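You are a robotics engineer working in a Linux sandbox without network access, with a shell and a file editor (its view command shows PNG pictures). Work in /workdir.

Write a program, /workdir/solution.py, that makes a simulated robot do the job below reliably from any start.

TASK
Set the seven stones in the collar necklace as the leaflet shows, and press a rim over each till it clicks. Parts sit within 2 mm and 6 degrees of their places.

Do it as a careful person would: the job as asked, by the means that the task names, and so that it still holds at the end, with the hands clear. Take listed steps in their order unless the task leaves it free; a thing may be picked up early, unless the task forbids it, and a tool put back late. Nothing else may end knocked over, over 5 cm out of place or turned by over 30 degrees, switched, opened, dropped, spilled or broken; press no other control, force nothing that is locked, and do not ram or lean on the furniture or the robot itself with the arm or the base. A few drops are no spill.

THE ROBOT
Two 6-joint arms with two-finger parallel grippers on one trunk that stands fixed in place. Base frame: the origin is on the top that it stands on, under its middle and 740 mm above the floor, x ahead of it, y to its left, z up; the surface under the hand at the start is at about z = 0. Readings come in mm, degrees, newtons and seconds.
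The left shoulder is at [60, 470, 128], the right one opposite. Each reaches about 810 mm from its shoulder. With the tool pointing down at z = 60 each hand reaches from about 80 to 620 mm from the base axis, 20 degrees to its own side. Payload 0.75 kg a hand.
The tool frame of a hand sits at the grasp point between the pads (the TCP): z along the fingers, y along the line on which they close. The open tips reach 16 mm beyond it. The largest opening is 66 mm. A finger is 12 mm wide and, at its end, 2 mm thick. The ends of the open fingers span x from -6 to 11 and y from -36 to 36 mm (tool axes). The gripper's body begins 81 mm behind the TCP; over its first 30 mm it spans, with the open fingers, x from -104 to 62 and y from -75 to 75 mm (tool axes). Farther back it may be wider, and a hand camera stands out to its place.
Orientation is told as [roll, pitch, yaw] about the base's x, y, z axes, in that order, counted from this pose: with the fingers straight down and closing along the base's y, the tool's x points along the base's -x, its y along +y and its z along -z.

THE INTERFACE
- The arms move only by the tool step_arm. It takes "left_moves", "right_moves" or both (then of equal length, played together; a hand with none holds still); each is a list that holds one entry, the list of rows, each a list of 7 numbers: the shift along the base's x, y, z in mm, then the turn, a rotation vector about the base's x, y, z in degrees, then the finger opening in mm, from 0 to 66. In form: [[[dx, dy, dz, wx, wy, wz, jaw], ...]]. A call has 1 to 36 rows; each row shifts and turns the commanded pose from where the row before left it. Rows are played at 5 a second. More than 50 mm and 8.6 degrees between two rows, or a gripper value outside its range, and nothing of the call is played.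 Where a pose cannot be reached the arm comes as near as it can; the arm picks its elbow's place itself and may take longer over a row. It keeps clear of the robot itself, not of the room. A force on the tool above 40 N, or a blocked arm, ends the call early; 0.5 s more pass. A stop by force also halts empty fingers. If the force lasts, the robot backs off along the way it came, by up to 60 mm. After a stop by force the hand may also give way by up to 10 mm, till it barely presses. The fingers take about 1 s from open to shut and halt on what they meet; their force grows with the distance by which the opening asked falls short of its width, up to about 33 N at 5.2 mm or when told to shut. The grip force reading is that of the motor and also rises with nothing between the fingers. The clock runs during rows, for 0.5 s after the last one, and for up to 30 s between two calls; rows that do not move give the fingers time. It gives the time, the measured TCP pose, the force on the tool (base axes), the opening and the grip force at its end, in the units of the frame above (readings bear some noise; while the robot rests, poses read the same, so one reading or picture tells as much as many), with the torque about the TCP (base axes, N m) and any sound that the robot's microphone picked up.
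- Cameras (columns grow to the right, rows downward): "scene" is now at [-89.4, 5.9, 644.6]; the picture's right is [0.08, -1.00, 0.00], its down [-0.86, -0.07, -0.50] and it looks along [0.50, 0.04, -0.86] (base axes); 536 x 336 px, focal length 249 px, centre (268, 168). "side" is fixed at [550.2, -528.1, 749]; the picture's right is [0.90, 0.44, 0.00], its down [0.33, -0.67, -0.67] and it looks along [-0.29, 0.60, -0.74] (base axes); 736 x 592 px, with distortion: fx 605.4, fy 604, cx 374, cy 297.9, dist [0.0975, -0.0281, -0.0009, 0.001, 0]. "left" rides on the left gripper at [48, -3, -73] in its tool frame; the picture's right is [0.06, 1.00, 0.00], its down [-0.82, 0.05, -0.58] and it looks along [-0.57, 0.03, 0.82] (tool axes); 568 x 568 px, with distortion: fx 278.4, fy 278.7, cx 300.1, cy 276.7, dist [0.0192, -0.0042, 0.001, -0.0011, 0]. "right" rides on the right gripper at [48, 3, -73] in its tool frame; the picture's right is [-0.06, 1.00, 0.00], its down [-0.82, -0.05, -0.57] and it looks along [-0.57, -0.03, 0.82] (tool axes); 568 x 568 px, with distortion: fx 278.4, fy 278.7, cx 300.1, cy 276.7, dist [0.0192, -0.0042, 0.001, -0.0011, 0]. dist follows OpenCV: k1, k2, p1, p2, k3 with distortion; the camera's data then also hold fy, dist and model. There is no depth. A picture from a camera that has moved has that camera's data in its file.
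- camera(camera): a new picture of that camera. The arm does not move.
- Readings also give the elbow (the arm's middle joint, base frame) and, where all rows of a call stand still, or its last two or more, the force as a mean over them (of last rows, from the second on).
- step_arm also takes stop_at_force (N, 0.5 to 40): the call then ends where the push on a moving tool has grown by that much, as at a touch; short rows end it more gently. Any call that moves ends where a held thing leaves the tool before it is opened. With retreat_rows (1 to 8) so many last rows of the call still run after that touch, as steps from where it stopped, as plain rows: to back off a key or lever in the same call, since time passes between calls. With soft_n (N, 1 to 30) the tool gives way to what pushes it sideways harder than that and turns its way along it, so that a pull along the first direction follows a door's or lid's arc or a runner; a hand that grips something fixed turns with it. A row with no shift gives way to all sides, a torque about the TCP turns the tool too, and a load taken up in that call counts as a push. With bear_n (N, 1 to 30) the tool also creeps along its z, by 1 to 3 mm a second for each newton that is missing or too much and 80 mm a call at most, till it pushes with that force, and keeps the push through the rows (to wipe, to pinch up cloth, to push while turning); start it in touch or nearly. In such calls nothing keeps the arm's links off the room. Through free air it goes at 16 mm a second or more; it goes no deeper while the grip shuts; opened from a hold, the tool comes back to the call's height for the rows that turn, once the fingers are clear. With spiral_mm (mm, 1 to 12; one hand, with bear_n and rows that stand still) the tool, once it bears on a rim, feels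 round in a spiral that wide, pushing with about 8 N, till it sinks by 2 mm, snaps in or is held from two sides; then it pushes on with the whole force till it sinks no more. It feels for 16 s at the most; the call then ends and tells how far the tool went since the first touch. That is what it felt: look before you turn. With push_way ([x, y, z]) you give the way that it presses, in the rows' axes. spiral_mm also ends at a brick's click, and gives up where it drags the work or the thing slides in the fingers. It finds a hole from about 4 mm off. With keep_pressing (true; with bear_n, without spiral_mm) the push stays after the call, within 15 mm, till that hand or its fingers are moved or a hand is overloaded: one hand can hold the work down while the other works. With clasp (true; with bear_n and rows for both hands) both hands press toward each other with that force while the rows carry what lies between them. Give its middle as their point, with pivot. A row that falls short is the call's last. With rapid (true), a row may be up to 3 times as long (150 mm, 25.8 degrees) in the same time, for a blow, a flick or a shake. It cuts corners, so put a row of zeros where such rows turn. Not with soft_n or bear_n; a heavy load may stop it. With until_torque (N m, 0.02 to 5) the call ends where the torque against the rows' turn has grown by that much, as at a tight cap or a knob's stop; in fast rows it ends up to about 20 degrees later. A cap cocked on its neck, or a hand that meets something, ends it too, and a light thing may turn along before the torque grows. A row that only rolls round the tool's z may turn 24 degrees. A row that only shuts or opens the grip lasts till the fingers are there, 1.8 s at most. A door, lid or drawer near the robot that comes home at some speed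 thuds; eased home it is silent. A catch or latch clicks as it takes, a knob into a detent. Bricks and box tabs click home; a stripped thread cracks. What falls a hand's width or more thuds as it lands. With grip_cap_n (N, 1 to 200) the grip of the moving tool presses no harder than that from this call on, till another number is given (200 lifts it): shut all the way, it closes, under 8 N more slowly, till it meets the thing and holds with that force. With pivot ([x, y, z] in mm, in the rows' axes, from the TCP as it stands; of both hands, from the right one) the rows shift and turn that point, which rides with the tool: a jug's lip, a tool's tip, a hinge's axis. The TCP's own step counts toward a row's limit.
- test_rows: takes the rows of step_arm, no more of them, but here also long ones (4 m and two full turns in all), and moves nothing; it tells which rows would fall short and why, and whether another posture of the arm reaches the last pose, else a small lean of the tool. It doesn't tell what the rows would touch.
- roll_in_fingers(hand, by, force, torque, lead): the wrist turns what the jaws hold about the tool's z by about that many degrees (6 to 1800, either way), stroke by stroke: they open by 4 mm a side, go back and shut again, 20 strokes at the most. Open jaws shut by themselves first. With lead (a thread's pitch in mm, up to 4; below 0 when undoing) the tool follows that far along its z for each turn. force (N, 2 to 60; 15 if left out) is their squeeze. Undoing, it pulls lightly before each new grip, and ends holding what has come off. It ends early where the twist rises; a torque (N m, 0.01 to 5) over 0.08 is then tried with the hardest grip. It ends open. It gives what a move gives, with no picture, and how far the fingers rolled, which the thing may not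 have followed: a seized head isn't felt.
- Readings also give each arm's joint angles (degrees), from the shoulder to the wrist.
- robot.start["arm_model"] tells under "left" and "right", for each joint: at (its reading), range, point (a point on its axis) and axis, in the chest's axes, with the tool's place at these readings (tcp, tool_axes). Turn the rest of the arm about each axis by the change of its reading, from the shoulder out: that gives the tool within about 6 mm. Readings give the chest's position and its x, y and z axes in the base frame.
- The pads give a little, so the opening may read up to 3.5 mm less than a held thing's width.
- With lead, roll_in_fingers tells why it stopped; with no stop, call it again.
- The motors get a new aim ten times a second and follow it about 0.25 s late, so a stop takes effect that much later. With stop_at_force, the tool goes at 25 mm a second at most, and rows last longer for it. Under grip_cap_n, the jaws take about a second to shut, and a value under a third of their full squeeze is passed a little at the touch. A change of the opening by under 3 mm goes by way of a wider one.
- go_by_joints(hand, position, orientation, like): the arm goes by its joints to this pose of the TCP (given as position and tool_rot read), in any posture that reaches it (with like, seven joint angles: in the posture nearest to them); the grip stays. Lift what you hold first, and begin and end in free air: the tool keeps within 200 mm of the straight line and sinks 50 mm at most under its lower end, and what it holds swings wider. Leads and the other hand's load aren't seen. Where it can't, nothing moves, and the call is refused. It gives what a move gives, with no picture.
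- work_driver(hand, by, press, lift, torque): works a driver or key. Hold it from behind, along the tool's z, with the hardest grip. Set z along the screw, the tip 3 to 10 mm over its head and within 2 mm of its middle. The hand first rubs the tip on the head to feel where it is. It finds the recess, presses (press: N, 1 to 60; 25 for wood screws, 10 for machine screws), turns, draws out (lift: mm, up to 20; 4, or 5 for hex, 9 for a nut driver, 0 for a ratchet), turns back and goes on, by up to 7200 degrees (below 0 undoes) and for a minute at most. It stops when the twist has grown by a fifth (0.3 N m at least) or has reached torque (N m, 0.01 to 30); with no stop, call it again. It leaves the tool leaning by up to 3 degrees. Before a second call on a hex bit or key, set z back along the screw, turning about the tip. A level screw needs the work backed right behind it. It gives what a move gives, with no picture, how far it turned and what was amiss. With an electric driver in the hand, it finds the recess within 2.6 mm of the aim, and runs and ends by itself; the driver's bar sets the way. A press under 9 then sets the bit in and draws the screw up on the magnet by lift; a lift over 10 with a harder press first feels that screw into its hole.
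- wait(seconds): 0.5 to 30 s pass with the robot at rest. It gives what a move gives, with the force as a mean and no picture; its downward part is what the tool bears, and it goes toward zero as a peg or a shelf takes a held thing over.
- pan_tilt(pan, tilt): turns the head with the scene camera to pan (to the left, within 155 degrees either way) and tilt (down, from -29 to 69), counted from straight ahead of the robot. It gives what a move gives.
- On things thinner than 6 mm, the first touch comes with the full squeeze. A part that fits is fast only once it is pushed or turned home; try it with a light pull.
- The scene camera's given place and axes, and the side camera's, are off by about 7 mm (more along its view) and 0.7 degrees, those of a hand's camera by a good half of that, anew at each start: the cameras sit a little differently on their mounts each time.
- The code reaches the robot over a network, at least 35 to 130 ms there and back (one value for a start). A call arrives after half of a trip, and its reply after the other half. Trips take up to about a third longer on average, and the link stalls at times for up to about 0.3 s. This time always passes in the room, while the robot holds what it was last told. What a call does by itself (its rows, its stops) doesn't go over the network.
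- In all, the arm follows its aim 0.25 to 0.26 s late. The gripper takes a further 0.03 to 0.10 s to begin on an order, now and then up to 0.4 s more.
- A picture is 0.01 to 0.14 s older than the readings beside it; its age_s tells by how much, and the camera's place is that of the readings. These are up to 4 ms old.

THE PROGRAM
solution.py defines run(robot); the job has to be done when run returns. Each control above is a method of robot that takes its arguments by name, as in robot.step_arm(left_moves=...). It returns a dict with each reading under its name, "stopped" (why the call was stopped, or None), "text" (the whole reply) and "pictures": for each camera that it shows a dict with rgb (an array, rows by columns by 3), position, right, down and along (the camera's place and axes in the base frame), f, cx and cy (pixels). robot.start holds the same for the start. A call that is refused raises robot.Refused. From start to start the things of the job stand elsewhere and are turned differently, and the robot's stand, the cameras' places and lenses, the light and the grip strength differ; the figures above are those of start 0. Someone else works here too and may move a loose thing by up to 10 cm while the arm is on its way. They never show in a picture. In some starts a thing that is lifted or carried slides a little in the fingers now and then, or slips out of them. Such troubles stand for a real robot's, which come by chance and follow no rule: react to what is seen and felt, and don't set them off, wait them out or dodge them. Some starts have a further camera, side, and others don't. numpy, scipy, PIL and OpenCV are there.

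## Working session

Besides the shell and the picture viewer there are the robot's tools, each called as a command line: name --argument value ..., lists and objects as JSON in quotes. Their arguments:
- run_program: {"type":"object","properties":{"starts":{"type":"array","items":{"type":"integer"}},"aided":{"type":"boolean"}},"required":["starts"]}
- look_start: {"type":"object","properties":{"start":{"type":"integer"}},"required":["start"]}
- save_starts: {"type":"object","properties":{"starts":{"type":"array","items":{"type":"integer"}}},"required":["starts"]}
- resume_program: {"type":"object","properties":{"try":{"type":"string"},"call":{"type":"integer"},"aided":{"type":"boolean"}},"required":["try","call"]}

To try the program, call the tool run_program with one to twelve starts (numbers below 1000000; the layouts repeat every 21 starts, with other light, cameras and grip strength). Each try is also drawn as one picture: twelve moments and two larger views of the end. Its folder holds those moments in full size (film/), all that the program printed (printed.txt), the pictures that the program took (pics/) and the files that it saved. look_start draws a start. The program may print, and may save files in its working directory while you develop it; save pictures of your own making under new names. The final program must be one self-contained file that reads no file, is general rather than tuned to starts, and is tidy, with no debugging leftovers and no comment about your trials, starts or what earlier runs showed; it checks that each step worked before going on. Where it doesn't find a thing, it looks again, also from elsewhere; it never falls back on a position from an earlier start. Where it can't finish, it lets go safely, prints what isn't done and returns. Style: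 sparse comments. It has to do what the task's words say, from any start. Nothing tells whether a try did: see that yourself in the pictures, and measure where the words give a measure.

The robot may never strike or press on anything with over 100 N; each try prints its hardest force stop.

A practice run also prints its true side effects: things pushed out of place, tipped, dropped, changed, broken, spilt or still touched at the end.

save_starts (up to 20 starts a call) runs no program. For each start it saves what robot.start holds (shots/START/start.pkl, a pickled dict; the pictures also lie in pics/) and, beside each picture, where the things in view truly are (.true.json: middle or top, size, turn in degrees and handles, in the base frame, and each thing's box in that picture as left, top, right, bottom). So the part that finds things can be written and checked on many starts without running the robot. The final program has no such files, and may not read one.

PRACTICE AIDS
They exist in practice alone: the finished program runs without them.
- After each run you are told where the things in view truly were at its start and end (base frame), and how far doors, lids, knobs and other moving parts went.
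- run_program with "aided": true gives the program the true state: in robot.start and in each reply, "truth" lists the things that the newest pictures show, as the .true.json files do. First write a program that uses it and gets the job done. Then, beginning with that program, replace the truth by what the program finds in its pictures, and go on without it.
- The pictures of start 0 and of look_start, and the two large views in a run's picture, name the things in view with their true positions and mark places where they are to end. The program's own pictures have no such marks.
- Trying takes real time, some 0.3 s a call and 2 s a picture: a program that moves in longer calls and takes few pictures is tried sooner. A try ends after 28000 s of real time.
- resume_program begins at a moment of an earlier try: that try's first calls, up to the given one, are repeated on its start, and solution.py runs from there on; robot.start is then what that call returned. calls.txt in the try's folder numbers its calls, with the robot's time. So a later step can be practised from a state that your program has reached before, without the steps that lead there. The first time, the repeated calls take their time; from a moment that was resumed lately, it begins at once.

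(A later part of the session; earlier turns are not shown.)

run_program --starts '[28,29,30,31,32,33,34,35,36,37,38,39]' --aided true

```text
start 28: the program ran to its end; ended at 1409 s after 526 calls; force stops 0; side effects: none; picture: runs/014_start28/film.png
truly, at the start (base frame, mm): turquoise cabochon middle [202.0, 117.0, 6.0], turned -94.0 degrees; carnelian cabochon middle [390.0, 248.0, 22.0], turned 127.0 degrees; carnelian cabochon middle [390.0, 124.0, 22.0], turned 164.0 degrees; moonstone cabochon middle [300.0, 209.0, 22.0], turned -159.0 degrees; moonstone cabochon middle [300.0, 117.0, 22.0], turned -122.0 degrees; lapis cabochon middle [300.0, 163.0, 22.0], turned -85.0 degrees; lapis cabochon middle [300.0, 255.0, 22.0], turned -48.0 degrees; large bezel rim middle [390.0, -226.0, 20.0], turned 90.0 degrees; medium bezel rim middle [390.0, -164.0, 20.0], turned 90.0 degrees; medium bezel rim middle [390.0, -288.0, 20.0], turned 90.0 degrees; small bezel rim middle [300.0, -295.0, 20.0], turned 90.0 degrees; small bezel rim middle [300.0, -249.0, 20.0], turned 90.0 degrees; small bezel rim middle [300.0, -203.0, 20.0], turned 90.0 degrees; small bezel rim middle [300.0, -157.0, 20.0], turned 90.0 degrees; collar setting block middle [335.0, -20.0, 24.0], turned -90.0 degrees; green work board middle [375.0, -20.0, 8.0], turned -90.0 degrees
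truly, at the end (base frame, mm): turquoise cabochon middle [262.0, -20.0, 44.0], turned -124.0 degrees; carnelian cabochon middle [270.0, -57.0, 43.0], turned -162.0 degrees; carnelian cabochon middle [269.0, 16.0, 43.0], turned 109.0 degrees; moonstone cabochon middle [288.0, -83.0, 43.0], turned -96.0 degrees; moonstone cabochon middle [288.0, 42.0, 43.0], turned 177.0 degrees; lapis cabochon middle [313.0, 59.0, 43.0], turned -149.0 degrees; lapis cabochon middle [314.0, -99.0, 43.0], turned 48.0 degrees; large bezel rim middle [261.0, -20.0, 41.0], turned 75.0 degrees; medium bezel rim middle [270.0, 16.0, 43.0], turned 51.0 degrees; medium bezel rim middle [390.0, -288.0, 20.0], turned 90.0 degrees; small bezel rim middle [300.0, -295.0, 20.0], turned 90.0 degrees; small bezel rim middle [300.0, -249.0, 20.0], turned 90.0 degrees; small bezel rim middle [300.0, -203.0, 20.0], turned 90.0 degrees; small bezel rim middle [300.0, -157.0, 20.0], turned 90.0 degrees; purple cloth middle [377.0, -474.0, 0.0], its own corners [[249.0, -343.0, 1.0], [244.0, -592.0, 1.0], [497.0, -599.0, 1.0], [501.0, -350.0, 2.0]], 100% lying open; collar setting block middle [335.0, -20.0, 24.0], turned -90.0 degrees
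injected drop
injected drop
the fingers did not close on a large rim
the fingers did not close on a large rim
the large rim is no longer where it was
the fingers did not close on a medium rim
this is a small rim, not a medium rim
injected drop
this is a small rim, not a medium rim
this is a small rim, not a medium rim
this is a small rim, not a medium rim
this is a small rim, not a medium rim
this is a small rim, not a medium rim
this is a small rim, not a medium rim
the fingers did not close on a medium rim
the medium rim will not go into cup 3
Not done (cups counted from the left): medium rim at cup 3, medium rim at cup 5, small rim at cup 2, small rim at cup 6, small rim at cup 1, small rim at cup 7
END calls 526 pics 156 sim 1409 real 1722 cpu 124

start 29: the program ran to its end; ended at 662 s after 312 calls; force stops 1, the hardest at 49 N; side effects: none; picture: runs/014_start29/film.png
truly, at the start (base frame, mm): turquoise cabochon middle [183.0, 345.0, 6.0], turned -138.0 degrees; carnelian cabochon middle [340.0, 298.0, 22.0], turned 127.0 degrees; carnelian cabochon middle [340.0, 174.0, 22.0], turned 164.0 degrees; moonstone cabochon middle [250.0, 259.0, 22.0], turned -159.0 degrees; moonstone cabochon middle [250.0, 167.0, 22.0], turned -122.0 degrees; lapis cabochon middle [250.0, 213.0, 22.0], turned -85.0 degrees; lapis cabochon middle [250.0, 305.0, 22.0], turned -48.0 degrees; large bezel rim middle [340.0, -176.0, 20.0], turned 90.0 degrees; medium bezel rim middle [340.0, -114.0, 20.0], turned 90.0 degrees; medium bezel rim middle [340.0, -238.0, 20.0], turned 90.0 degrees; small bezel rim middle [250.0, -245.0, 20.0], turned 90.0 degrees; small bezel rim middle [250.0, -199.0, 20.0], turned 90.0 degrees; small bezel rim middle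 [250.0, -153.0, 20.0], turned 90.0 degrees; small bezel rim middle [250.0, -107.0, 20.0], turned 90.0 degrees; collar setting block middle [285.0, 30.0, 24.0], turned -90.0 degrees; green work board middle [325.0, 30.0, 8.0], turned -90.0 degrees
truly, at the end (base frame, mm): turquoise cabochon middle [211.0, 29.0, 44.0], turned -154.0 degrees; carnelian cabochon middle [219.0, -7.0, 43.0], turned 176.0 degrees; carnelian cabochon middle [219.0, 66.0, 43.0], turned 154.0 degrees; moonstone cabochon middle [237.0, -33.0, 43.0], turned -112.0 degrees; moonstone cabochon middle [237.0, 92.0, 43.0], turned 179.0 degrees; lapis cabochon middle [262.0, 109.0, 43.0], turned -149.0 degrees; lapis cabochon middle [263.0, -49.0, 43.0], turned 17.0 degrees; large bezel rim middle [211.0, 29.0, 41.0], turned 76.0 degrees; medium bezel rim middle [340.0, -114.0, 20.0], turned 90.0 degrees; medium bezel rim middle [340.0, -238.0, 20.0], turned 90.0 degrees; small bezel rim middle [250.0, -245.0, 20.0], turned 90.0 degrees; small bezel rim middle [250.0, -199.0, 20.0], turned 90.0 degrees; small bezel rim middle [250.0, -153.0, 20.0], turned 90.0 degrees; small bezel rim middle [250.0, -107.0, 20.0], turned 90.0 degrees; purple cloth middle [327.0, -423.0, 0.0], its own corners [[199.0, -293.0, 1.0], [195.0, -542.0, 1.0], [447.0, -549.0, 1.0], [451.0, -300.0, 2.0]], 100% lying open; collar setting block middle [285.0, 30.0, 24.0], turned -90.0 degrees
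the left arm was stopped: stopped in row 7 (left hand): the force on the tool passed its limit at 49 N (the readings are from after the stop); the commanded pose is now the measured one
injected drop
the fingers did not close on a medium rim
the fingers did not close on a medium rim
the fingers did not close on a medium rim
the fingers did not close on a medium rim
the fingers did not close on a medium rim
this is a small rim, not a medium rim
the fingers did not close on a medium rim
the fingers did not close on a medium rim
the fingers did not close on a medium rim
this is a small rim, not a medium rim
the medium rim will not go into cup 3
Not done (cups counted from the left): medium rim at cup 3, medium rim at cup 5, small rim at cup 2, small rim at cup 6, small rim at cup 1, small rim at cup 7
END calls 312 pics 84 sim 662 real 944 cpu 61

start 30: the program ran to its end; ended at 186 s after 67 calls; force stops 0; side effects: none; picture: runs/014_start30/film.png
truly, at the start (base frame, mm): turquoise cabochon middle [225.0, 241.0, 12.0], turned 0.0 degrees; carnelian cabochon middle [390.0, 248.0, 22.0], turned 127.0 degrees; carnelian cabochon middle [390.0, 124.0, 22.0], turned 164.0 degrees; moonstone cabochon middle [300.0, 209.0, 22.0], turned -159.0 degrees; moonstone cabochon middle [300.0, 117.0, 22.0], turned -122.0 degrees; lapis cabochon middle [300.0, 163.0, 22.0], turned -85.0 degrees; lapis cabochon middle [300.0, 255.0, 22.0], turned -48.0 degrees; large bezel rim middle [390.0, -226.0, 20.0], turned 90.0 degrees; medium bezel rim middle [390.0, -164.0, 20.0], turned 90.0 degrees; medium bezel rim middle [390.0, -288.0, 20.0], turned 90.0 degrees; small bezel rim middle [300.0, -295.0, 20.0], turned 90.0 degrees; small bezel rim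 middle [300.0, -249.0, 20.0], turned 90.0 degrees; small bezel rim middle [300.0, -203.0, 20.0], turned 90.0 degrees; small bezel rim middle [300.0, -157.0, 20.0], turned 90.0 degrees; collar setting block middle [335.0, -20.0, 24.0], turned -90.0 degrees; green work board middle [375.0, -20.0, 8.0], turned -90.0 degrees
truly, at the end (base frame, mm): turquoise cabochon middle [137.0, 272.0, 6.0], turned -2.0 degrees; carnelian cabochon middle [390.0, 248.0, 22.0], turned 127.0 degrees; carnelian cabochon middle [390.0, 124.0, 22.0], turned 164.0 degrees; moonstone cabochon middle [300.0, 209.0, 22.0], turned -159.0 degrees; moonstone cabochon middle [300.0, 117.0, 22.0], turned -122.0 degrees; lapis cabochon middle [300.0, 163.0, 22.0], turned -85.0 degrees; lapis cabochon middle [300.0, 255.0, 22.0], turned -48.0 degrees; large bezel rim middle [390.0, -226.0, 20.0], turned 90.0 degrees; medium bezel rim middle [390.0, -164.0, 20.0], turned 90.0 degrees; medium bezel rim middle [390.0, -288.0, 20.0], turned 90.0 degrees; small bezel rim middle [300.0, -295.0, 20.0], turned 90.0 degrees; small bezel rim middle [300.0, -249.0, 20.0], turned 90.0 degrees; small bezel rim middle [300.0, -203.0, 20.0], turned 90.0 degrees; small bezel rim middle [300.0, -157.0, 20.0], turned 90.0 degrees; purple cloth middle [377.0, -473.0, 0.0], its own corners [[249.0, -343.0, 1.0], [245.0, -592.0, 1.0], [497.0, -599.0, 1.0], [501.0, -350.0, 2.0]], 100% lying open; collar setting block middle [335.0, -20.0, 24.0], turned -90.0 degrees
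the turquoise is no longer where it was
no turquoise is to be found
Not done (cups counted from the left): turquoise at cup 4, carnelian at cup 3, carnelian at cup 5, moonstone at cup 2, moonstone at cup 6, lapis at cup 1, lapis at cup 7, large rim at cup 4, medium rim at cup 3, medium rim at cup 5, small rim at cup 2, small rim at cup 6, small rim at cup 1, small rim at cup 7
END calls 67 pics 26 sim 186 real 252 cpu 29

start 31: the program ran to its end; ended at 690 s after 305 calls; force stops 0; side effects: none; picture: runs/014_start31/film.png
truly, at the start (base frame, mm): turquoise cabochon middle [338.0, 425.0, 6.0], turned 159.0 degrees; carnelian cabochon middle [340.0, 348.0, 22.0], turned 127.0 degrees; carnelian cabochon middle [340.0, 224.0, 22.0], turned 164.0 degrees; moonstone cabochon middle [250.0, 309.0, 22.0], turned -159.0 degrees; moonstone cabochon middle [250.0, 217.0, 22.0], turned -122.0 degrees; lapis cabochon middle [250.0, 263.0, 22.0], turned -85.0 degrees; lapis cabochon middle [250.0, 355.0, 22.0], turned -48.0 degrees; large bezel rim middle [340.0, -126.0, 20.0], turned 90.0 degrees; medium bezel rim middle [340.0, -64.0, 20.0], turned 90.0 degrees; medium bezel rim middle [340.0, -188.0, 20.0], turned 90.0 degrees; small bezel rim middle [250.0, -195.0, 20.0], turned 90.0 degrees; small bezel rim middle [250.0, -149.0, 20.0], turned 90.0 degrees; small bezel rim middle [250.0, -103.0, 20.0], turned 90.0 degrees; small bezel rim middle [250.0, -57.0, 20.0], turned 90.0 degrees; purple cloth middle [327.0, -374.0, 0.0], its own corners [[199.0, -243.0, 1.0], [194.0, -492.0, 1.0], [447.0, -499.0, 1.0], [451.0, -250.0, 2.0]], 100% lying open
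truly, at the end (base frame, mm): turquoise cabochon middle [211.0, 79.0, 44.0], turned 162.0 degrees; carnelian cabochon middle [219.0, 43.0, 43.0], turned 168.0 degrees; carnelian cabochon middle [219.0, 116.0, 43.0], turned 154.0 degrees; moonstone cabochon middle [237.0, 17.0, 43.0], turned -112.0 degrees; moonstone cabochon middle [237.0, 142.0, 43.0], turned 177.0 degrees; lapis cabochon middle [262.0, 158.0, 43.0], turned -146.0 degrees; lapis cabochon middle [262.0, 1.0, 43.0], turned 19.0 degrees; large bezel rim middle [211.0, 79.0, 41.0], turned -104.0 degrees; medium bezel rim middle [219.0, 116.0, 41.0], turned -129.0 degrees; medium bezel rim middle [219.0, 43.0, 41.0], turned 101.0 degrees; small bezel rim middle [263.0, 0.0, 41.0], turned 157.0 degrees; small bezel rim middle [262.0, 158.0, 41.0], turned -157.0 degrees; small bezel rim middle [238.0, 17.0, 41.0], turned 137.0 degrees; small bezel rim middle [237.0, 142.0, 41.0], turned -125.0 degrees; purple cloth middle [327.0, -374.0, 0.0], its own corners [[199.0, -243.0, 1.0], [194.0, -492.0, 1.0], [447.0, -499.0, 1.0], [451.0, -250.0, 2.0]], 100% lying open; collar setting block middle [285.0, 79.0, 24.0], turned -90.0 degrees
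injected: caught again
All stones and rims are set.
END calls 305 pics 78 sim 690 real 986 cpu 26

start 32: the program ran to its end; ended at 680 s after 316 calls; force stops 0; side effects: none; picture: runs/014_start32/film.png
truly, at the start (base frame, mm): turquoise cabochon middle [298.0, 350.0, 6.0], turned 176.0 degrees; carnelian cabochon middle [390.0, 248.0, 22.0], turned 127.0 degrees; carnelian cabochon middle [390.0, 124.0, 22.0], turned 164.0 degrees; moonstone cabochon middle [300.0, 209.0, 22.0], turned -159.0 degrees; moonstone cabochon middle [300.0, 117.0, 22.0], turned -122.0 degrees; lapis cabochon middle [300.0, 163.0, 22.0], turned -85.0 degrees; lapis cabochon middle [300.0, 255.0, 22.0], turned -48.0 degrees; large bezel rim middle [390.0, -226.0, 20.0], turned 90.0 degrees; medium bezel rim middle [390.0, -164.0, 20.0], turned 90.0 degrees; medium bezel rim middle [390.0, -288.0, 20.0], turned 90.0 degrees; small bezel rim middle [300.0, -295.0, 20.0], turned 90.0 degrees; small bezel rim middle [300.0, -249.0, 20.0], turned 90.0 degrees; small bezel rim middle [300.0, -203.0, 20.0], turned 90.0 degrees; small bezel rim middle [300.0, -157.0, 20.0], turned 90.0 degrees; collar setting block middle [335.0, -20.0, 24.0], turned -90.0 degrees; green work board middle [375.0, -20.0, 8.0], turned -90.0 degrees
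truly, at the end (base frame, mm): turquoise cabochon middle [261.0, -20.0, 44.0], turned 176.0 degrees; carnelian cabochon middle [269.0, -57.0, 43.0], turned -176.0 degrees; carnelian cabochon middle [268.0, 16.0, 43.0], turned 169.0 degrees; moonstone cabochon middle [287.0, -83.0, 43.0], turned -97.0 degrees; moonstone cabochon middle [287.0, 42.0, 43.0], turned 177.0 degrees; lapis cabochon middle [312.0, 59.0, 43.0], turned -151.0 degrees; lapis cabochon middle [312.0, -99.0, 43.0], turned 32.0 degrees; large bezel rim middle [260.0, -20.0, 41.0], turned 76.0 degrees; medium bezel rim middle [268.0, 16.0, 41.0], turned 51.0 degrees; medium bezel rim middle [269.0, -57.0, 41.0], turned 101.0 degrees; small bezel rim middle [312.0, -99.0, 41.0], turned 157.0 degrees; small bezel rim middle [312.0, 59.0, 41.0], turned 24.0 degrees; small bezel rim middle [287.0, -83.0, 41.0], turned 136.0 degrees; small bezel rim middle [287.0, 42.0, 41.0], turned 58.0 degrees; purple cloth middle [377.0, -473.0, 0.0], its own corners [[249.0, -343.0, 1.0], [245.0, -592.0, 1.0], [497.0, -599.0, 1.0], [501.0, -350.0, 2.0]], 100% lying open; collar setting block middle [334.0, -20.0, 24.0], turned -90.0 degrees
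injected: caught again
injected: caught again
All stones and rims are set.
END calls 316 pics 79 sim 680 real 986 cpu 26

start 33: the program ran to its end; ended at 574 s after 282 calls; force stops 0; side effects: none; picture: runs/014_start33/film.png
truly, at the start (base frame, mm): turquoise cabochon middle [427.0, 325.0, 14.0], turned 5.0 degrees; carnelian cabochon middle [340.0, 298.0, 22.0], turned 127.0 degrees; carnelian cabochon middle [340.0, 174.0, 22.0], turned 164.0 degrees; moonstone cabochon middle [250.0, 259.0, 22.0], turned -159.0 degrees; moonstone cabochon middle [250.0, 167.0, 22.0], turned -122.0 degrees; lapis cabochon middle [250.0, 213.0, 22.0], turned -85.0 degrees; lapis cabochon middle [250.0, 305.0, 22.0], turned -48.0 degrees; large bezel rim middle [340.0, -176.0, 20.0], turned 90.0 degrees; medium bezel rim middle [340.0, -114.0, 20.0], turned 90.0 degrees; medium bezel rim middle [340.0, -238.0, 20.0], turned 90.0 degrees; small bezel rim middle [250.0, -245.0, 20.0], turned 90.0 degrees; small bezel rim middle [250.0, -199.0, 20.0], turned 90.0 degrees; small bezel rim middle [250.0, -153.0, 20.0], turned 90.0 degrees; small bezel rim middle [250.0, -107.0, 20.0], turned 90.0 degrees; collar setting block middle [285.0, 30.0, 24.0], turned -90.0 degrees; green work board middle [325.0, 30.0, 8.0], turned -90.0 degrees
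truly, at the end (base frame, mm): turquoise cabochon middle [211.0, 29.0, 44.0], turned 5.0 degrees; carnelian cabochon middle [219.0, -7.0, 43.0], turned 168.0 degrees; carnelian cabochon middle [219.0, 66.0, 43.0], turned 154.0 degrees; moonstone cabochon middle [238.0, -33.0, 43.0], turned -113.0 degrees; moonstone cabochon middle [238.0, 92.0, 43.0], turned 177.0 degrees; lapis cabochon middle [262.0, 108.0, 43.0], turned -151.0 degrees; lapis cabochon middle [263.0, -49.0, 43.0], turned 18.0 degrees; large bezel rim middle [211.0, 29.0, 41.0], turned 75.0 degrees; medium bezel rim middle [219.0, 66.0, 41.0], turned 35.0 degrees; medium bezel rim middle [219.0, -7.0, 41.0], turned 101.0 degrees; small bezel rim middle [263.0, -49.0, 41.0], turned 156.0 degrees; small bezel rim middle [262.0, 108.0, 41.0], turned 9.0 degrees; small bezel rim middle [238.0, -33.0, 41.0], turned 136.0 degrees; small bezel rim middle [238.0, 92.0, 41.0], turned 43.0 degrees; purple cloth middle [327.0, -423.0, 0.0], its own corners [[199.0, -293.0, 1.0], [195.0, -542.0, 1.0], [447.0, -549.0, 1.0], [451.0, -300.0, 2.0]], 100% lying open; collar setting block middle [285.0, 30.0, 24.0], turned -90.0 degrees
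All stones and rims are set.
END calls 282 pics 69 sim 574 real 824 cpu 23

start 34: the program ran to its end; ended at 634 s after 286 calls; force stops 0; side effects: none; picture: runs/014_start34/film.png
truly, at the start (base frame, mm): turquoise cabochon middle [251.0, 265.0, 14.0], turned -139.0 degrees; carnelian cabochon middle [390.0, 298.0, 22.0], turned 127.0 degrees; carnelian cabochon middle [390.0, 174.0, 22.0], turned 164.0 degrees; moonstone cabochon middle [300.0, 259.0, 22.0], turned -159.0 degrees; moonstone cabochon middle [300.0, 167.0, 22.0], turned -122.0 degrees; lapis cabochon middle [300.0, 213.0, 22.0], turned -85.0 degrees; lapis cabochon middle [300.0, 305.0, 22.0], turned -48.0 degrees; large bezel rim middle [390.0, -176.0, 20.0], turned 90.0 degrees; medium bezel rim middle [390.0, -114.0, 20.0], turned 90.0 degrees; medium bezel rim middle [390.0, -238.0, 20.0], turned 90.0 degrees; small bezel rim middle [300.0, -245.0, 20.0], turned 90.0 degrees; small bezel rim middle [300.0, -199.0, 20.0], turned 90.0 degrees; small bezel rim middle [300.0, -153.0, 20.0], turned 90.0 degrees; small bezel rim middle [300.0, -107.0, 20.0], turned 90.0 degrees; collar setting block middle [335.0, 30.0, 24.0], turned -90.0 degrees; green work board middle [375.0, 30.0, 8.0], turned -90.0 degrees
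truly, at the end (base frame, mm): turquoise cabochon middle [261.0, 30.0, 44.0], turned -153.0 degrees; carnelian cabochon middle [269.0, -6.0, 43.0], turned 167.0 degrees; carnelian cabochon middle [269.0, 67.0, 43.0], turned 155.0 degrees; moonstone cabochon middle [288.0, -32.0, 43.0], turned -98.0 degrees; moonstone cabochon middle [288.0, 93.0, 43.0], turned 176.0 degrees; lapis cabochon middle [313.0, 109.0, 43.0], turned -150.0 degrees; lapis cabochon middle [312.0, -49.0, 43.0], turned 33.0 degrees; large bezel rim middle [261.0, 30.0, 41.0], turned 75.0 degrees; medium bezel rim middle [269.0, 67.0, 41.0], turned 34.0 degrees; medium bezel rim middle [269.0, -6.0, 41.0], turned 100.0 degrees; small bezel rim middle [312.0, -49.0, 41.0], turned 156.0 degrees; small bezel rim middle [313.0, 109.0, 41.0], turned -7.0 degrees; small bezel rim middle [288.0, -32.0, 41.0], turned 136.0 degrees; small bezel rim middle [288.0, 93.0, 41.0], turned 28.0 degrees; purple cloth middle [377.0, -424.0, 0.0], its own corners [[249.0, -293.0, 1.0], [244.0, -542.0, 1.0], [497.0, -549.0, 1.0], [501.0, -300.0, 2.0]], 100% lying open; collar setting block middle [335.0, 30.0, 24.0], turned -90.0 degrees
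All stones and rims are set.
END calls 286 pics 73 sim 634 real 892 cpu 25

start 35: the program ran to its end; ended at 738 s after 342 calls; force stops 0; side effects: none; picture: runs/014_start35/film.png
truly, at the start (base frame, mm): turquoise cabochon middle [415.0, 295.0, 10.0], turned 44.0 degrees; carnelian cabochon middle [340.0, 248.0, 22.0], turned 127.0 degrees; carnelian cabochon middle [340.0, 124.0, 22.0], turned 164.0 degrees; moonstone cabochon middle [250.0, 209.0, 22.0], turned -159.0 degrees; moonstone cabochon middle [250.0, 117.0, 22.0], turned -122.0 degrees; lapis cabochon middle [250.0, 163.0, 22.0], turned -85.0 degrees; lapis cabochon middle [250.0, 255.0, 22.0], turned -48.0 degrees; large bezel rim middle [340.0, -226.0, 20.0], turned 90.0 degrees; medium bezel rim middle [340.0, -164.0, 20.0], turned 90.0 degrees; medium bezel rim middle [340.0, -288.0, 20.0], turned 90.0 degrees; small bezel rim middle [250.0, -295.0, 20.0], turned 90.0 degrees; small bezel rim middle [250.0, -249.0, 20.0], turned 90.0 degrees; small bezel rim middle [250.0, -203.0, 20.0], turned 90.0 degrees; small bezel rim middle [250.0, -157.0, 20.0], turned 90.0 degrees; collar setting block middle [285.0, -20.0, 24.0], turned -90.0 degrees; green work board middle [325.0, -20.0, 8.0], turned -90.0 degrees
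truly, at the end (base frame, mm): turquoise cabochon middle [211.0, -20.0, 44.0], turned 41.0 degrees; carnelian cabochon middle [219.0, -57.0, 43.0], turned -178.0 degrees; carnelian cabochon middle [219.0, 16.0, 43.0], turned 154.0 degrees; moonstone cabochon middle [238.0, -83.0, 43.0], turned -98.0 degrees; moonstone cabochon middle [238.0, 42.0, 43.0], turned 177.0 degrees; lapis cabochon middle [263.0, 59.0, 43.0], turned -177.0 degrees; lapis cabochon middle [263.0, -99.0, 43.0], turned 33.0 degrees; large bezel rim middle [340.0, -226.0, 20.0], turned 90.0 degrees; medium bezel rim middle [340.0, -164.0, 20.0], turned 90.0 degrees; medium bezel rim middle [340.0, -288.0, 20.0], turned 90.0 degrees; small bezel rim middle [250.0, -295.0, 20.0], turned 90.0 degrees; small bezel rim middle [250.0, -249.0, 20.0], turned 90.0 degrees; small bezel rim middle [250.0, -203.0, 20.0], turned 90.0 degrees; small bezel rim middle [250.0, -157.0, 20.0], turned 90.0 degrees; purple cloth middle [327.0, -474.0, 0.0], its own corners [[199.0, -343.0, 1.0], [194.0, -592.0, 1.0], [447.0, -599.0, 1.0], [451.0, -350.0, 2.0]], 100% lying open; collar setting block middle [285.0, -20.0, 24.0], turned -90.0 degrees
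injected drop
the fingers did not close on a large rim
the fingers did not close on a large rim
the fingers did not close on a large rim
the fingers did not close on a large rim
the fingers did not close on a large rim
the fingers did not close on a large rim
the fingers did not close on a large rim
the fingers did not close on a large rim
the fingers did not close on a large rim
the fingers did not close on a large rim
the large rim will not go into cup 4
Not done (cups counted from the left): large rim at cup 4, medium rim at cup 3, medium rim at cup 5, small rim at cup 2, small rim at cup 6, small rim at cup 1, small rim at cup 7
END calls 342 pics 90 sim 738 real 955 cpu 48

start 36: the program ran to its end; ended at 768 s after 348 calls; force stops 0; side effects: none; picture: runs/014_start36/film.png
truly, at the start (base frame, mm): turquoise cabochon middle [427.0, 282.0, 14.0], turned 171.0 degrees; carnelian cabochon middle [340.0, 348.0, 22.0], turned 127.0 degrees; carnelian cabochon middle [340.0, 224.0, 22.0], turned 164.0 degrees; moonstone cabochon middle [250.0, 309.0, 22.0], turned -159.0 degrees; moonstone cabochon middle [250.0, 217.0, 22.0], turned -122.0 degrees; lapis cabochon middle [250.0, 263.0, 22.0], turned -85.0 degrees; lapis cabochon middle [250.0, 355.0, 22.0], turned -48.0 degrees; large bezel rim middle [340.0, -126.0, 20.0], turned 90.0 degrees; medium bezel rim middle [340.0, -64.0, 20.0], turned 90.0 degrees; medium bezel rim middle [340.0, -188.0, 20.0], turned 90.0 degrees; small bezel rim middle [250.0, -195.0, 20.0], turned 90.0 degrees; small bezel rim middle [250.0, -149.0, 20.0], turned 90.0 degrees; small bezel rim middle [250.0, -103.0, 20.0], turned 90.0 degrees; small bezel rim middle [250.0, -57.0, 20.0], turned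 90.0 degrees; collar setting block middle [285.0, 80.0, 24.0], turned -90.0 degrees; green work board middle [325.0, 80.0, 8.0], turned -90.0 degrees
truly, at the end (base frame, mm): turquoise cabochon middle [211.0, 79.0, 44.0], turned 161.0 degrees; carnelian cabochon middle [219.0, 43.0, 43.0], turned 168.0 degrees; carnelian cabochon middle [219.0, 116.0, 43.0], turned 155.0 degrees; moonstone cabochon middle [238.0, 17.0, 43.0], turned -125.0 degrees; moonstone cabochon middle [238.0, 142.0, 43.0], turned 176.0 degrees; lapis cabochon middle [262.0, 158.0, 43.0], turned -150.0 degrees; lapis cabochon middle [263.0, 0.0, 43.0], turned -7.0 degrees; large bezel rim middle [340.0, -126.0, 20.0], turned 90.0 degrees; medium bezel rim middle [340.0, -64.0, 20.0], turned 90.0 degrees; medium bezel rim middle [340.0, -188.0, 20.0], turned 90.0 degrees; small bezel rim middle [250.0, -195.0, 20.0], turned 90.0 degrees; small bezel rim middle [250.0, -149.0, 20.0], turned 90.0 degrees; small bezel rim middle [250.0, -103.0, 20.0], turned 90.0 degrees; small bezel rim middle [250.0, -57.0, 20.0], turned 90.0 degrees; purple cloth middle [327.0, -374.0, 0.0], its own corners [[199.0, -243.0, 1.0], [194.0, -492.0, 1.0], [447.0, -499.0, 1.0], [451.0, -250.0, 2.0]], 100% lying open; collar setting block middle [285.0, 79.0, 24.0], turned -90.0 degrees
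injected drop
injected drop
the fingers did not close on a large rim
the fingers did not close on a large rim
the fingers did not close on a large rim
the fingers did not close on a large rim
the fingers did not close on a large rim
the fingers did not close on a large rim
the fingers did not close on a large rim
the fingers did not close on a large rim
the fingers did not close on a large rim
the fingers did not close on a large rim
the large rim will not go into cup 4
Not done (cups counted from the left): large rim at cup 4, medium rim at cup 3, medium rim at cup 5, small rim at cup 2, small rim at cup 6, small rim at cup 1, small rim at cup 7
END calls 348 pics 100 sim 768 real 1022 cpu 77

start 37: the program ran to its end; ended at 910 s after 420 calls; force stops 0; side effects: none; picture: runs/014_start37/film.png
truly, at the start (base frame, mm): turquoise cabochon middle [199.0, 217.0, 14.0], turned -116.0 degrees; carnelian cabochon middle [340.0, 248.0, 22.0], turned 127.0 degrees; carnelian cabochon middle [340.0, 124.0, 22.0], turned 164.0 degrees; moonstone cabochon middle [250.0, 209.0, 22.0], turned -159.0 degrees; moonstone cabochon middle [250.0, 117.0, 22.0], turned -122.0 degrees; lapis cabochon middle [250.0, 163.0, 22.0], turned -85.0 degrees; lapis cabochon middle [250.0, 255.0, 22.0], turned -48.0 degrees; large bezel rim middle [340.0, -226.0, 20.0], turned 90.0 degrees; medium bezel rim middle [340.0, -164.0, 20.0], turned 90.0 degrees; medium bezel rim middle [340.0, -288.0, 20.0], turned 90.0 degrees; small bezel rim middle [250.0, -295.0, 20.0], turned 90.0 degrees; small bezel rim middle [250.0, -249.0, 20.0], turned 90.0 degrees; small bezel rim middle [250.0, -203.0, 20.0], turned 90.0 degrees; small bezel rim middle [250.0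, -157.0, 20.0], turned 90.0 degrees; collar setting block middle [285.0, -20.0, 24.0], turned -90.0 degrees; green work board middle [325.0, -20.0, 8.0], turned -90.0 degrees
truly, at the end (base frame, mm): turquoise cabochon middle [211.0, -20.0, 44.0], turned -132.0 degrees; carnelian cabochon middle [219.0, -57.0, 43.0], turned -179.0 degrees; carnelian cabochon middle [219.0, 16.0, 43.0], turned 153.0 degrees; moonstone cabochon middle [238.0, -83.0, 43.0], turned -83.0 degrees; moonstone cabochon middle [238.0, 42.0, 43.0], turned -177.0 degrees; lapis cabochon middle [262.0, 59.0, 43.0], turned -150.0 degrees; lapis cabochon middle [263.0, -99.0, 43.0], turned 28.0 degrees; large bezel rim middle [211.0, -20.0, 41.0], turned 80.0 degrees; medium bezel rim middle [219.0, 16.0, 41.0], turned 50.0 degrees; medium bezel rim middle [219.0, -57.0, 41.0], turned 101.0 degrees; small bezel rim middle [250.0, -295.0, 20.0], turned 90.0 degrees; small bezel rim middle [250.0, -249.0, 20.0], turned 90.0 degrees; small bezel rim middle [250.0, -203.0, 20.0], turned 90.0 degrees; small bezel rim middle [250.0, -157.0, 20.0], turned 90.0 degrees; purple cloth middle [327.0, -473.0, 0.0], its own corners [[199.0, -343.0, 1.0], [195.0, -592.0, 1.0], [447.0, -599.0, 1.0], [451.0, -350.0, 2.0]], 100% lying open; collar setting block middle [285.0, -20.0, 24.0], turned -90.0 degrees
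injected: caught again
injected: caught again
injected drop
this is a small rim, not a medium rim
the small rim is no longer where it was
the fingers did not close on a small rim
the fingers did not close on a small rim
the fingers did not close on a small rim
the fingers did not close on a small rim
the fingers did not close on a small rim
the fingers did not close on a small rim
the fingers did not close on a small rim
the fingers did not close on a small rim
the fingers did not close on a small rim
the small rim will not go into cup 2
Not done (cups counted from the left): small rim at cup 2, small rim at cup 6, small rim at cup 1, small rim at cup 7
END calls 420 pics 108 sim 910 real 1168 cpu 55

start 38: the program ran to its end; ended at 556 s after 268 calls; force stops 0; side effects: none; picture: runs/014_start38/film.png
truly, at the start (base frame, mm): turquoise cabochon middle [418.0, 177.0, 14.0], turned 165.0 degrees; carnelian cabochon middle [340.0, 298.0, 22.0], turned 127.0 degrees; carnelian cabochon middle [340.0, 174.0, 22.0], turned 164.0 degrees; moonstone cabochon middle [250.0, 259.0, 22.0], turned -159.0 degrees; moonstone cabochon middle [250.0, 167.0, 22.0], turned -122.0 degrees; lapis cabochon middle [250.0, 213.0, 22.0], turned -85.0 degrees; lapis cabochon middle [250.0, 305.0, 22.0], turned -48.0 degrees; large bezel rim middle [340.0, -176.0, 20.0], turned 90.0 degrees; medium bezel rim middle [340.0, -114.0, 20.0], turned 90.0 degrees; medium bezel rim middle [340.0, -238.0, 20.0], turned 90.0 degrees; small bezel rim middle [250.0, -245.0, 20.0], turned 90.0 degrees; small bezel rim middle [250.0, -199.0, 20.0], turned 90.0 degrees; small bezel rim middle [250.0, -153.0, 20.0], turned 90.0 degrees; small bezel rim middle [250.0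, -107.0, 20.0], turned 90.0 degrees; collar setting block middle [285.0, 30.0, 24.0], turned -90.0 degrees; green work board middle [325.0, 30.0, 8.0], turned -90.0 degrees
truly, at the end (base frame, mm): turquoise cabochon middle [211.0, 30.0, 44.0], turned 180.0 degrees; carnelian cabochon middle [219.0, -7.0, 43.0], turned 168.0 degrees; carnelian cabochon middle [219.0, 66.0, 43.0], turned 155.0 degrees; moonstone cabochon middle [238.0, -33.0, 43.0], turned -112.0 degrees; moonstone cabochon middle [238.0, 92.0, 43.0], turned 177.0 degrees; lapis cabochon middle [262.0, 108.0, 43.0], turned -151.0 degrees; lapis cabochon middle [263.0, -50.0, 43.0], turned 18.0 degrees; large bezel rim middle [211.0, 29.0, 41.0], turned 75.0 degrees; medium bezel rim middle [219.0, 66.0, 41.0], turned 31.0 degrees; medium bezel rim middle [219.0, -7.0, 41.0], turned 100.0 degrees; small bezel rim middle [263.0, -49.0, 41.0], turned 157.0 degrees; small bezel rim middle [262.0, 108.0, 41.0], turned 10.0 degrees; small bezel rim middle [238.0, -33.0, 41.0], turned 137.0 degrees; small bezel rim middle [237.0, 92.0, 41.0], turned 43.0 degrees; purple cloth middle [327.0, -424.0, 0.0], its own corners [[199.0, -293.0, 1.0], [194.0, -542.0, 1.0], [447.0, -549.0, 1.0], [451.0, -300.0, 2.0]], 100% lying open; collar setting block middle [285.0, 29.0, 24.0], turned -90.0 degrees
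All stones and rims are set.
END calls 268 pics 70 sim 556 real 793 cpu 23

start 39: the program ran to its end; ended at 634 s after 286 calls; force stops 0; side effects: none; picture: runs/014_start39/film.png
truly, at the start (base frame, mm): turquoise cabochon middle [163.0, 215.0, 6.0], turned -79.0 degrees; carnelian cabochon middle [340.0, 298.0, 22.0], turned 127.0 degrees; carnelian cabochon middle [340.0, 174.0, 22.0], turned 164.0 degrees; moonstone cabochon middle [250.0, 259.0, 22.0], turned -159.0 degrees; moonstone cabochon middle [250.0, 167.0, 22.0], turned -122.0 degrees; lapis cabochon middle [250.0, 213.0, 22.0], turned -85.0 degrees; lapis cabochon middle [250.0, 305.0, 22.0], turned -48.0 degrees; large bezel rim middle [340.0, -176.0, 20.0], turned 90.0 degrees; medium bezel rim middle [340.0, -114.0, 20.0], turned 90.0 degrees; medium bezel rim middle [340.0, -238.0, 20.0], turned 90.0 degrees; small bezel rim middle [250.0, -245.0, 20.0], turned 90.0 degrees; small bezel rim middle [250.0, -199.0, 20.0], turned 90.0 degrees; small bezel rim middle [250.0, -153.0, 20.0], turned 90.0 degrees; small bezel rim middle [250.0, -107.0, 20.0], turned 90.0 degrees; collar setting block middle [285.0, 30.0, 24.0], turned -90.0 degrees; green work board middle [325.0, 30.0, 8.0], turned -90.0 degrees
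truly, at the end (base frame, mm): turquoise cabochon middle [212.0, 30.0, 44.0], turned -167.0 degrees; carnelian cabochon middle [220.0, -6.0, 43.0], turned 168.0 degrees; carnelian cabochon middle [220.0, 67.0, 43.0], turned 154.0 degrees; moonstone cabochon middle [238.0, -32.0, 43.0], turned -125.0 degrees; moonstone cabochon middle [239.0, 93.0, 43.0], turned 177.0 degrees; lapis cabochon middle [263.0, 109.0, 43.0], turned -151.0 degrees; lapis cabochon middle [264.0, -48.0, 43.0], turned 19.0 degrees; large bezel rim middle [340.0, -176.0, 20.0], turned 90.0 degrees; medium bezel rim middle [340.0, -114.0, 20.0], turned 90.0 degrees; medium bezel rim middle [340.0, -238.0, 20.0], turned 90.0 degrees; small bezel rim middle [250.0, -245.0, 20.0], turned 90.0 degrees; small bezel rim middle [250.0, -199.0, 20.0], turned 90.0 degrees; small bezel rim middle [250.0, -153.0, 20.0], turned 90.0 degrees; small bezel rim middle [250.0, -107.0, 20.0], turned 90.0 degrees; purple cloth middle [327.0, -424.0, 0.0], its own corners [[199.0, -293.0, 1.0], [194.0, -542.0, 1.0], [447.0, -549.0, 1.0], [451.0, -300.0, 2.0]], 100% lying open; collar setting block middle [286.0, 31.0, 24.0], turned -90.0 degrees
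injected drop
the fingers did not close on a large rim
the fingers did not close on a large rim
the fingers did not close on a large rim
the fingers did not close on a large rim
the fingers did not close on a large rim
the left arm was stopped: stopped in row 6 (left hand): the held thing left the tool; the commanded pose is now the measured one
the fingers did not close on a large rim
the fingers did not close on a large rim
the fingers did not close on a large rim
the fingers did not close on a large rim
the large rim will not go into cup 4
Not done (cups counted from the left): large rim at cup 4, medium rim at cup 3, medium rim at cup 5, small rim at cup 2, small rim at cup 6, small rim at cup 1, small rim at cup 7
END calls 286 pics 76 sim 634 real 831 cpu 57
```

```bash
cd /workdir && for s in 28 29 35 36 37 39; do echo == $s; grep -A200 "INJECTED DROP" runs/014_start$s/dev.txt | grep -E "INJECTED|truth unknown \[\(|on_collar|hold " | cut -c1-330 | head -9; done; echo; grep -B8 -A10 "TEXT.*force" runs/014_start29/dev.txt | cut -c1-200
```

```text
== 28
58 INJECTED DROP carnelian tips [-65.89  35.    49.92] op 0.0
  truth unknown [('carnel', -66, 36, 38, 0), ('small ', -35, -275, 16, 0), ('small ', -35, -229, 16, 0), ('small ', -35, -183, 16, 0), ('small ', -35, -137, 16, 0)]
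  truth unknown [('carnel', -66, 36, 38, 0), ('small ', -35, -275, 16, 0), ('small ', -35, -229, 16, 0), ('small ', -35, -183, 16, 0), ('small ', -35, -137, 16, 0)]
  truth unknown [('carnel', -66, 36, 38, 0)]
  truth unknown [('carnel', -66, 36, 38, 0)]
  truth unknown [('carnel', -66, 36, 38, 0)]
  truth unknown [('carnel', -66, 36, 38, 0)]
  truth unknown [('carnel', -66, 36, 38, 0)]
  truth unknown [('carnel', -66, 36, 38, 0)]
== 29
49 INJECTED DROP turquoise tips [-74.39  -1.35  50.51] op 0.0
  truth unknown [('turquo', -74, 0, 38, 0), ('medium', 55, -268, 16, 0), ('small ', -35, -275, 16, 0), ('small ', -35, -229, 16, 0), ('small ', -35, -183, 16, 0), ('small ', -35, -137, 16, 0)]
  truth unknown [('turquo', -74, 0, 38, 0), ('medium', 55, -268, 16, 0), ('small ', -35, -275, 16, 0), ('small ', -35, -229, 16, 0), ('small ', -35, -183, 16, 0), ('small ', -35, -137, 16, 0)]
  truth unknown [('turquo', -74, 0, 38, 0)]
  truth unknown [('turquo', -74, 0, 38, 0)]
  truth unknown [('turquo', -74, 0, 38, 0)]
  truth unknown [('turquo', -74, 0, 38, 0)]
  truth unknown [('turquo', -74, 0, 38, 0)]
  truth unknown [('turquo', -74, 0, 38, 0)]
== 35
153 INJECTED DROP lapis tips [-22.67  77.82  49.72] op 0.0
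  truth unknown [('lapis ', -22, 79, 38, 0)]
  truth unknown [('lapis ', -22, 79, 38, 0)]
  truth unknown [('lapis ', -22, 79, 38, 0)]
  truth unknown [('lapis ', -22, 79, 38, 0)]
  truth unknown [('lapis ', -22, 79, 38, 0)]
  truth unknown [('lapis ', -22, 79, 38, 0)]
  truth unknown [('lapis ', -22, 79, 38, 0)]
  truth unknown [('lapis ', -22, 79, 38, 0)]
== 36
97 INJECTED DROP moonstone tips [-46.3  -63.26  49.13] op 0.0
  truth unknown [('moonst', -47, -62, 38, 0)]
  truth unknown [('moonst', -47, -62, 38, 0)]
  truth unknown [('moonst', -47, -62, 38, 0)]
  truth unknown [('moonst', -47, -62, 38, 0)]
  truth unknown [('moonst', -47, -62, 38, 0)]
  truth unknown [('moonst', -47, -62, 38, 0)]
  truth unknown [('moonst', -47, -62, 38, 0)]
  truth unknown [('moonst', -47, -62, 38, 0)]
== 37
130 INJECTED DROP moonstone tips [-45.89 -63.52  38.79] op 22.4
  hold moonstone [-2.96 27.29 32.5 ] tilt 0 offset [-0.65  0.    2.63] op 18.4 truth-model [-0.04 -0.29 -0.5 ] tilt 0
154 INJECTED DROP moonstone tips [-47.46 -63.21  41.12] op 18.4
  hold moonstone [-4.84 24.69 32.5 ] tilt 0 offset [0.93 0.   2.51] op 18.4 truth-model [ 0.84 -0.69 -0.5 ] tilt 0
  hold lapis [-34.97 182.78  16.2 ] tilt 0 offset [0.99 0.   2.31] op 18.4 truth-model [ 0.97  0.22 -0.2 ] tilt 3
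  hold lapis [-34.92 275.13  16.2 ] tilt 0 offset [0.08 0.   1.93] op 18.4 truth-model [-1.08 -0.13 -0.2 ] tilt 0
  hold lapis [-6.22 30.83 32.5 ] tilt 0 offset [0.45 0.   0.48] op 18.4 truth-model [ 1.22 -0.83 -0.5 ] tilt 0
  hold large rim [  55.22 -205.95   16.2 ] tilt 0 offset [0.62 0.   1.58] op 34.8 truth-model [ 0.78  0.95 -0.2 ] tilt 0
236 INJECTED DROP large rim tips [-75.36   1.69  49.99] op 0.0
== 39
99 INJECTED DROP moonstone tips [-46.18 -63.67  49.22] op 0.0
  truth unknown [('moonst', -47, -62, 38, 0)]
  truth unknown [('moonst', -47, -62, 38, 0)]
  truth unknown [('moonst', -47, -62, 38, 0)]
  truth unknown [('moonst', -47, -62, 38, 0)]
  truth unknown [('moonst', -47, -62, 38, 0), ('small ', -35, -275, 16, 0)]
  truth unknown [('moonst', -47, -62, 38, 0), ('small ', -35, -275, 16, 0)]
  truth unknown [('moonst', -47, -62, 38, 0)]
  truth unknown [('moonst', -47, -62, 38, 0)]

  truth unknown []
26 t=46 PICK left turquoise [-102.    315.16    0.  ] 
    27 move l go d=188.8 miss [-0.51 -0.01 -0.75] F [6.8, -3.9, -2.6] reach 165 
  28 look l  tips [-98.13 318.92  24.6 ] yaw -75 lean [-0.24  0.78] corr [ 4.34  4.38 -0.48] 445 0.61 blk [-0.1  -0.01 -0.03] op 39.0
    29 move l go d=4.7 miss [ 0.78 -1.4   1.69] F [-0.7, 2.4, 1.0] reach 165 
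  30 look l  tips [-100.98  314.59   26.09] yaw -90 lean [ 0.6  -0.53] corr [0.23 0.61 0.6 ] 476 0.51 blk [-0.13  0.02 -0.03] op 39.0
    31 move l go d=19.4 miss [-1.99  1.05 -0.35] F [-1.6, 2.9, -6.1] reach 164 
    32 move l nudge d=2.2 miss [ 0.83 -0.34  0.05] F [0.9, -1.6, -4.6] reach 164 
   TEXT 33 stopped in row 7 (left hand): the force on the tool passed its limit at 49 N (the readings are from after the stop); the commanded pose is now the measured one
PRINT the left arm was stopped: stopped in row 7 (left hand): the force on the tool passed its limit at 49 N (the readings are from after the stop); the commanded pose is now the measured one
33 t=62 RECOVER left 3 
  release at None tips [-101.43  313.74   12.72]
    35 move l go d=86.9 miss [ 1.31 -1.6   2.38] F [-3.3, 3.7, -2.7] reach 167 
    36 move l go d=37.6 miss [ 0.46 -0.58 -0.77] F [0.9, -0.9, -0.4] reach 170 
  37 look l  tips [-99.14 311.47 139.2 ] yaw -91 lean [-0.06  0.04] corr [-0.27  0.13 -0.05] 772 0.74 blk [ 0.4  -0.58  0.1 ] op 65.7
  survey {} [('turquo', -103, 315, 0, 0), ('carnel', 55, 268, 16, 0), ('lapis', -35, 183, 16, 0), ('lapis', -35, 275, 16, 0), ('moonst', -35, 136, 16, 0), ('moonst', -35, 229, 16, 0), ('carnel', 56, 1
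  truth unknown []
37 t=69 PICK left turquoise [-102.65  314.9     0.  ] 
    38 move l go d=113.4 miss [-0.44 -0.16 -0.63] F [2.3, -2.9, -4.8] reach 165 
```

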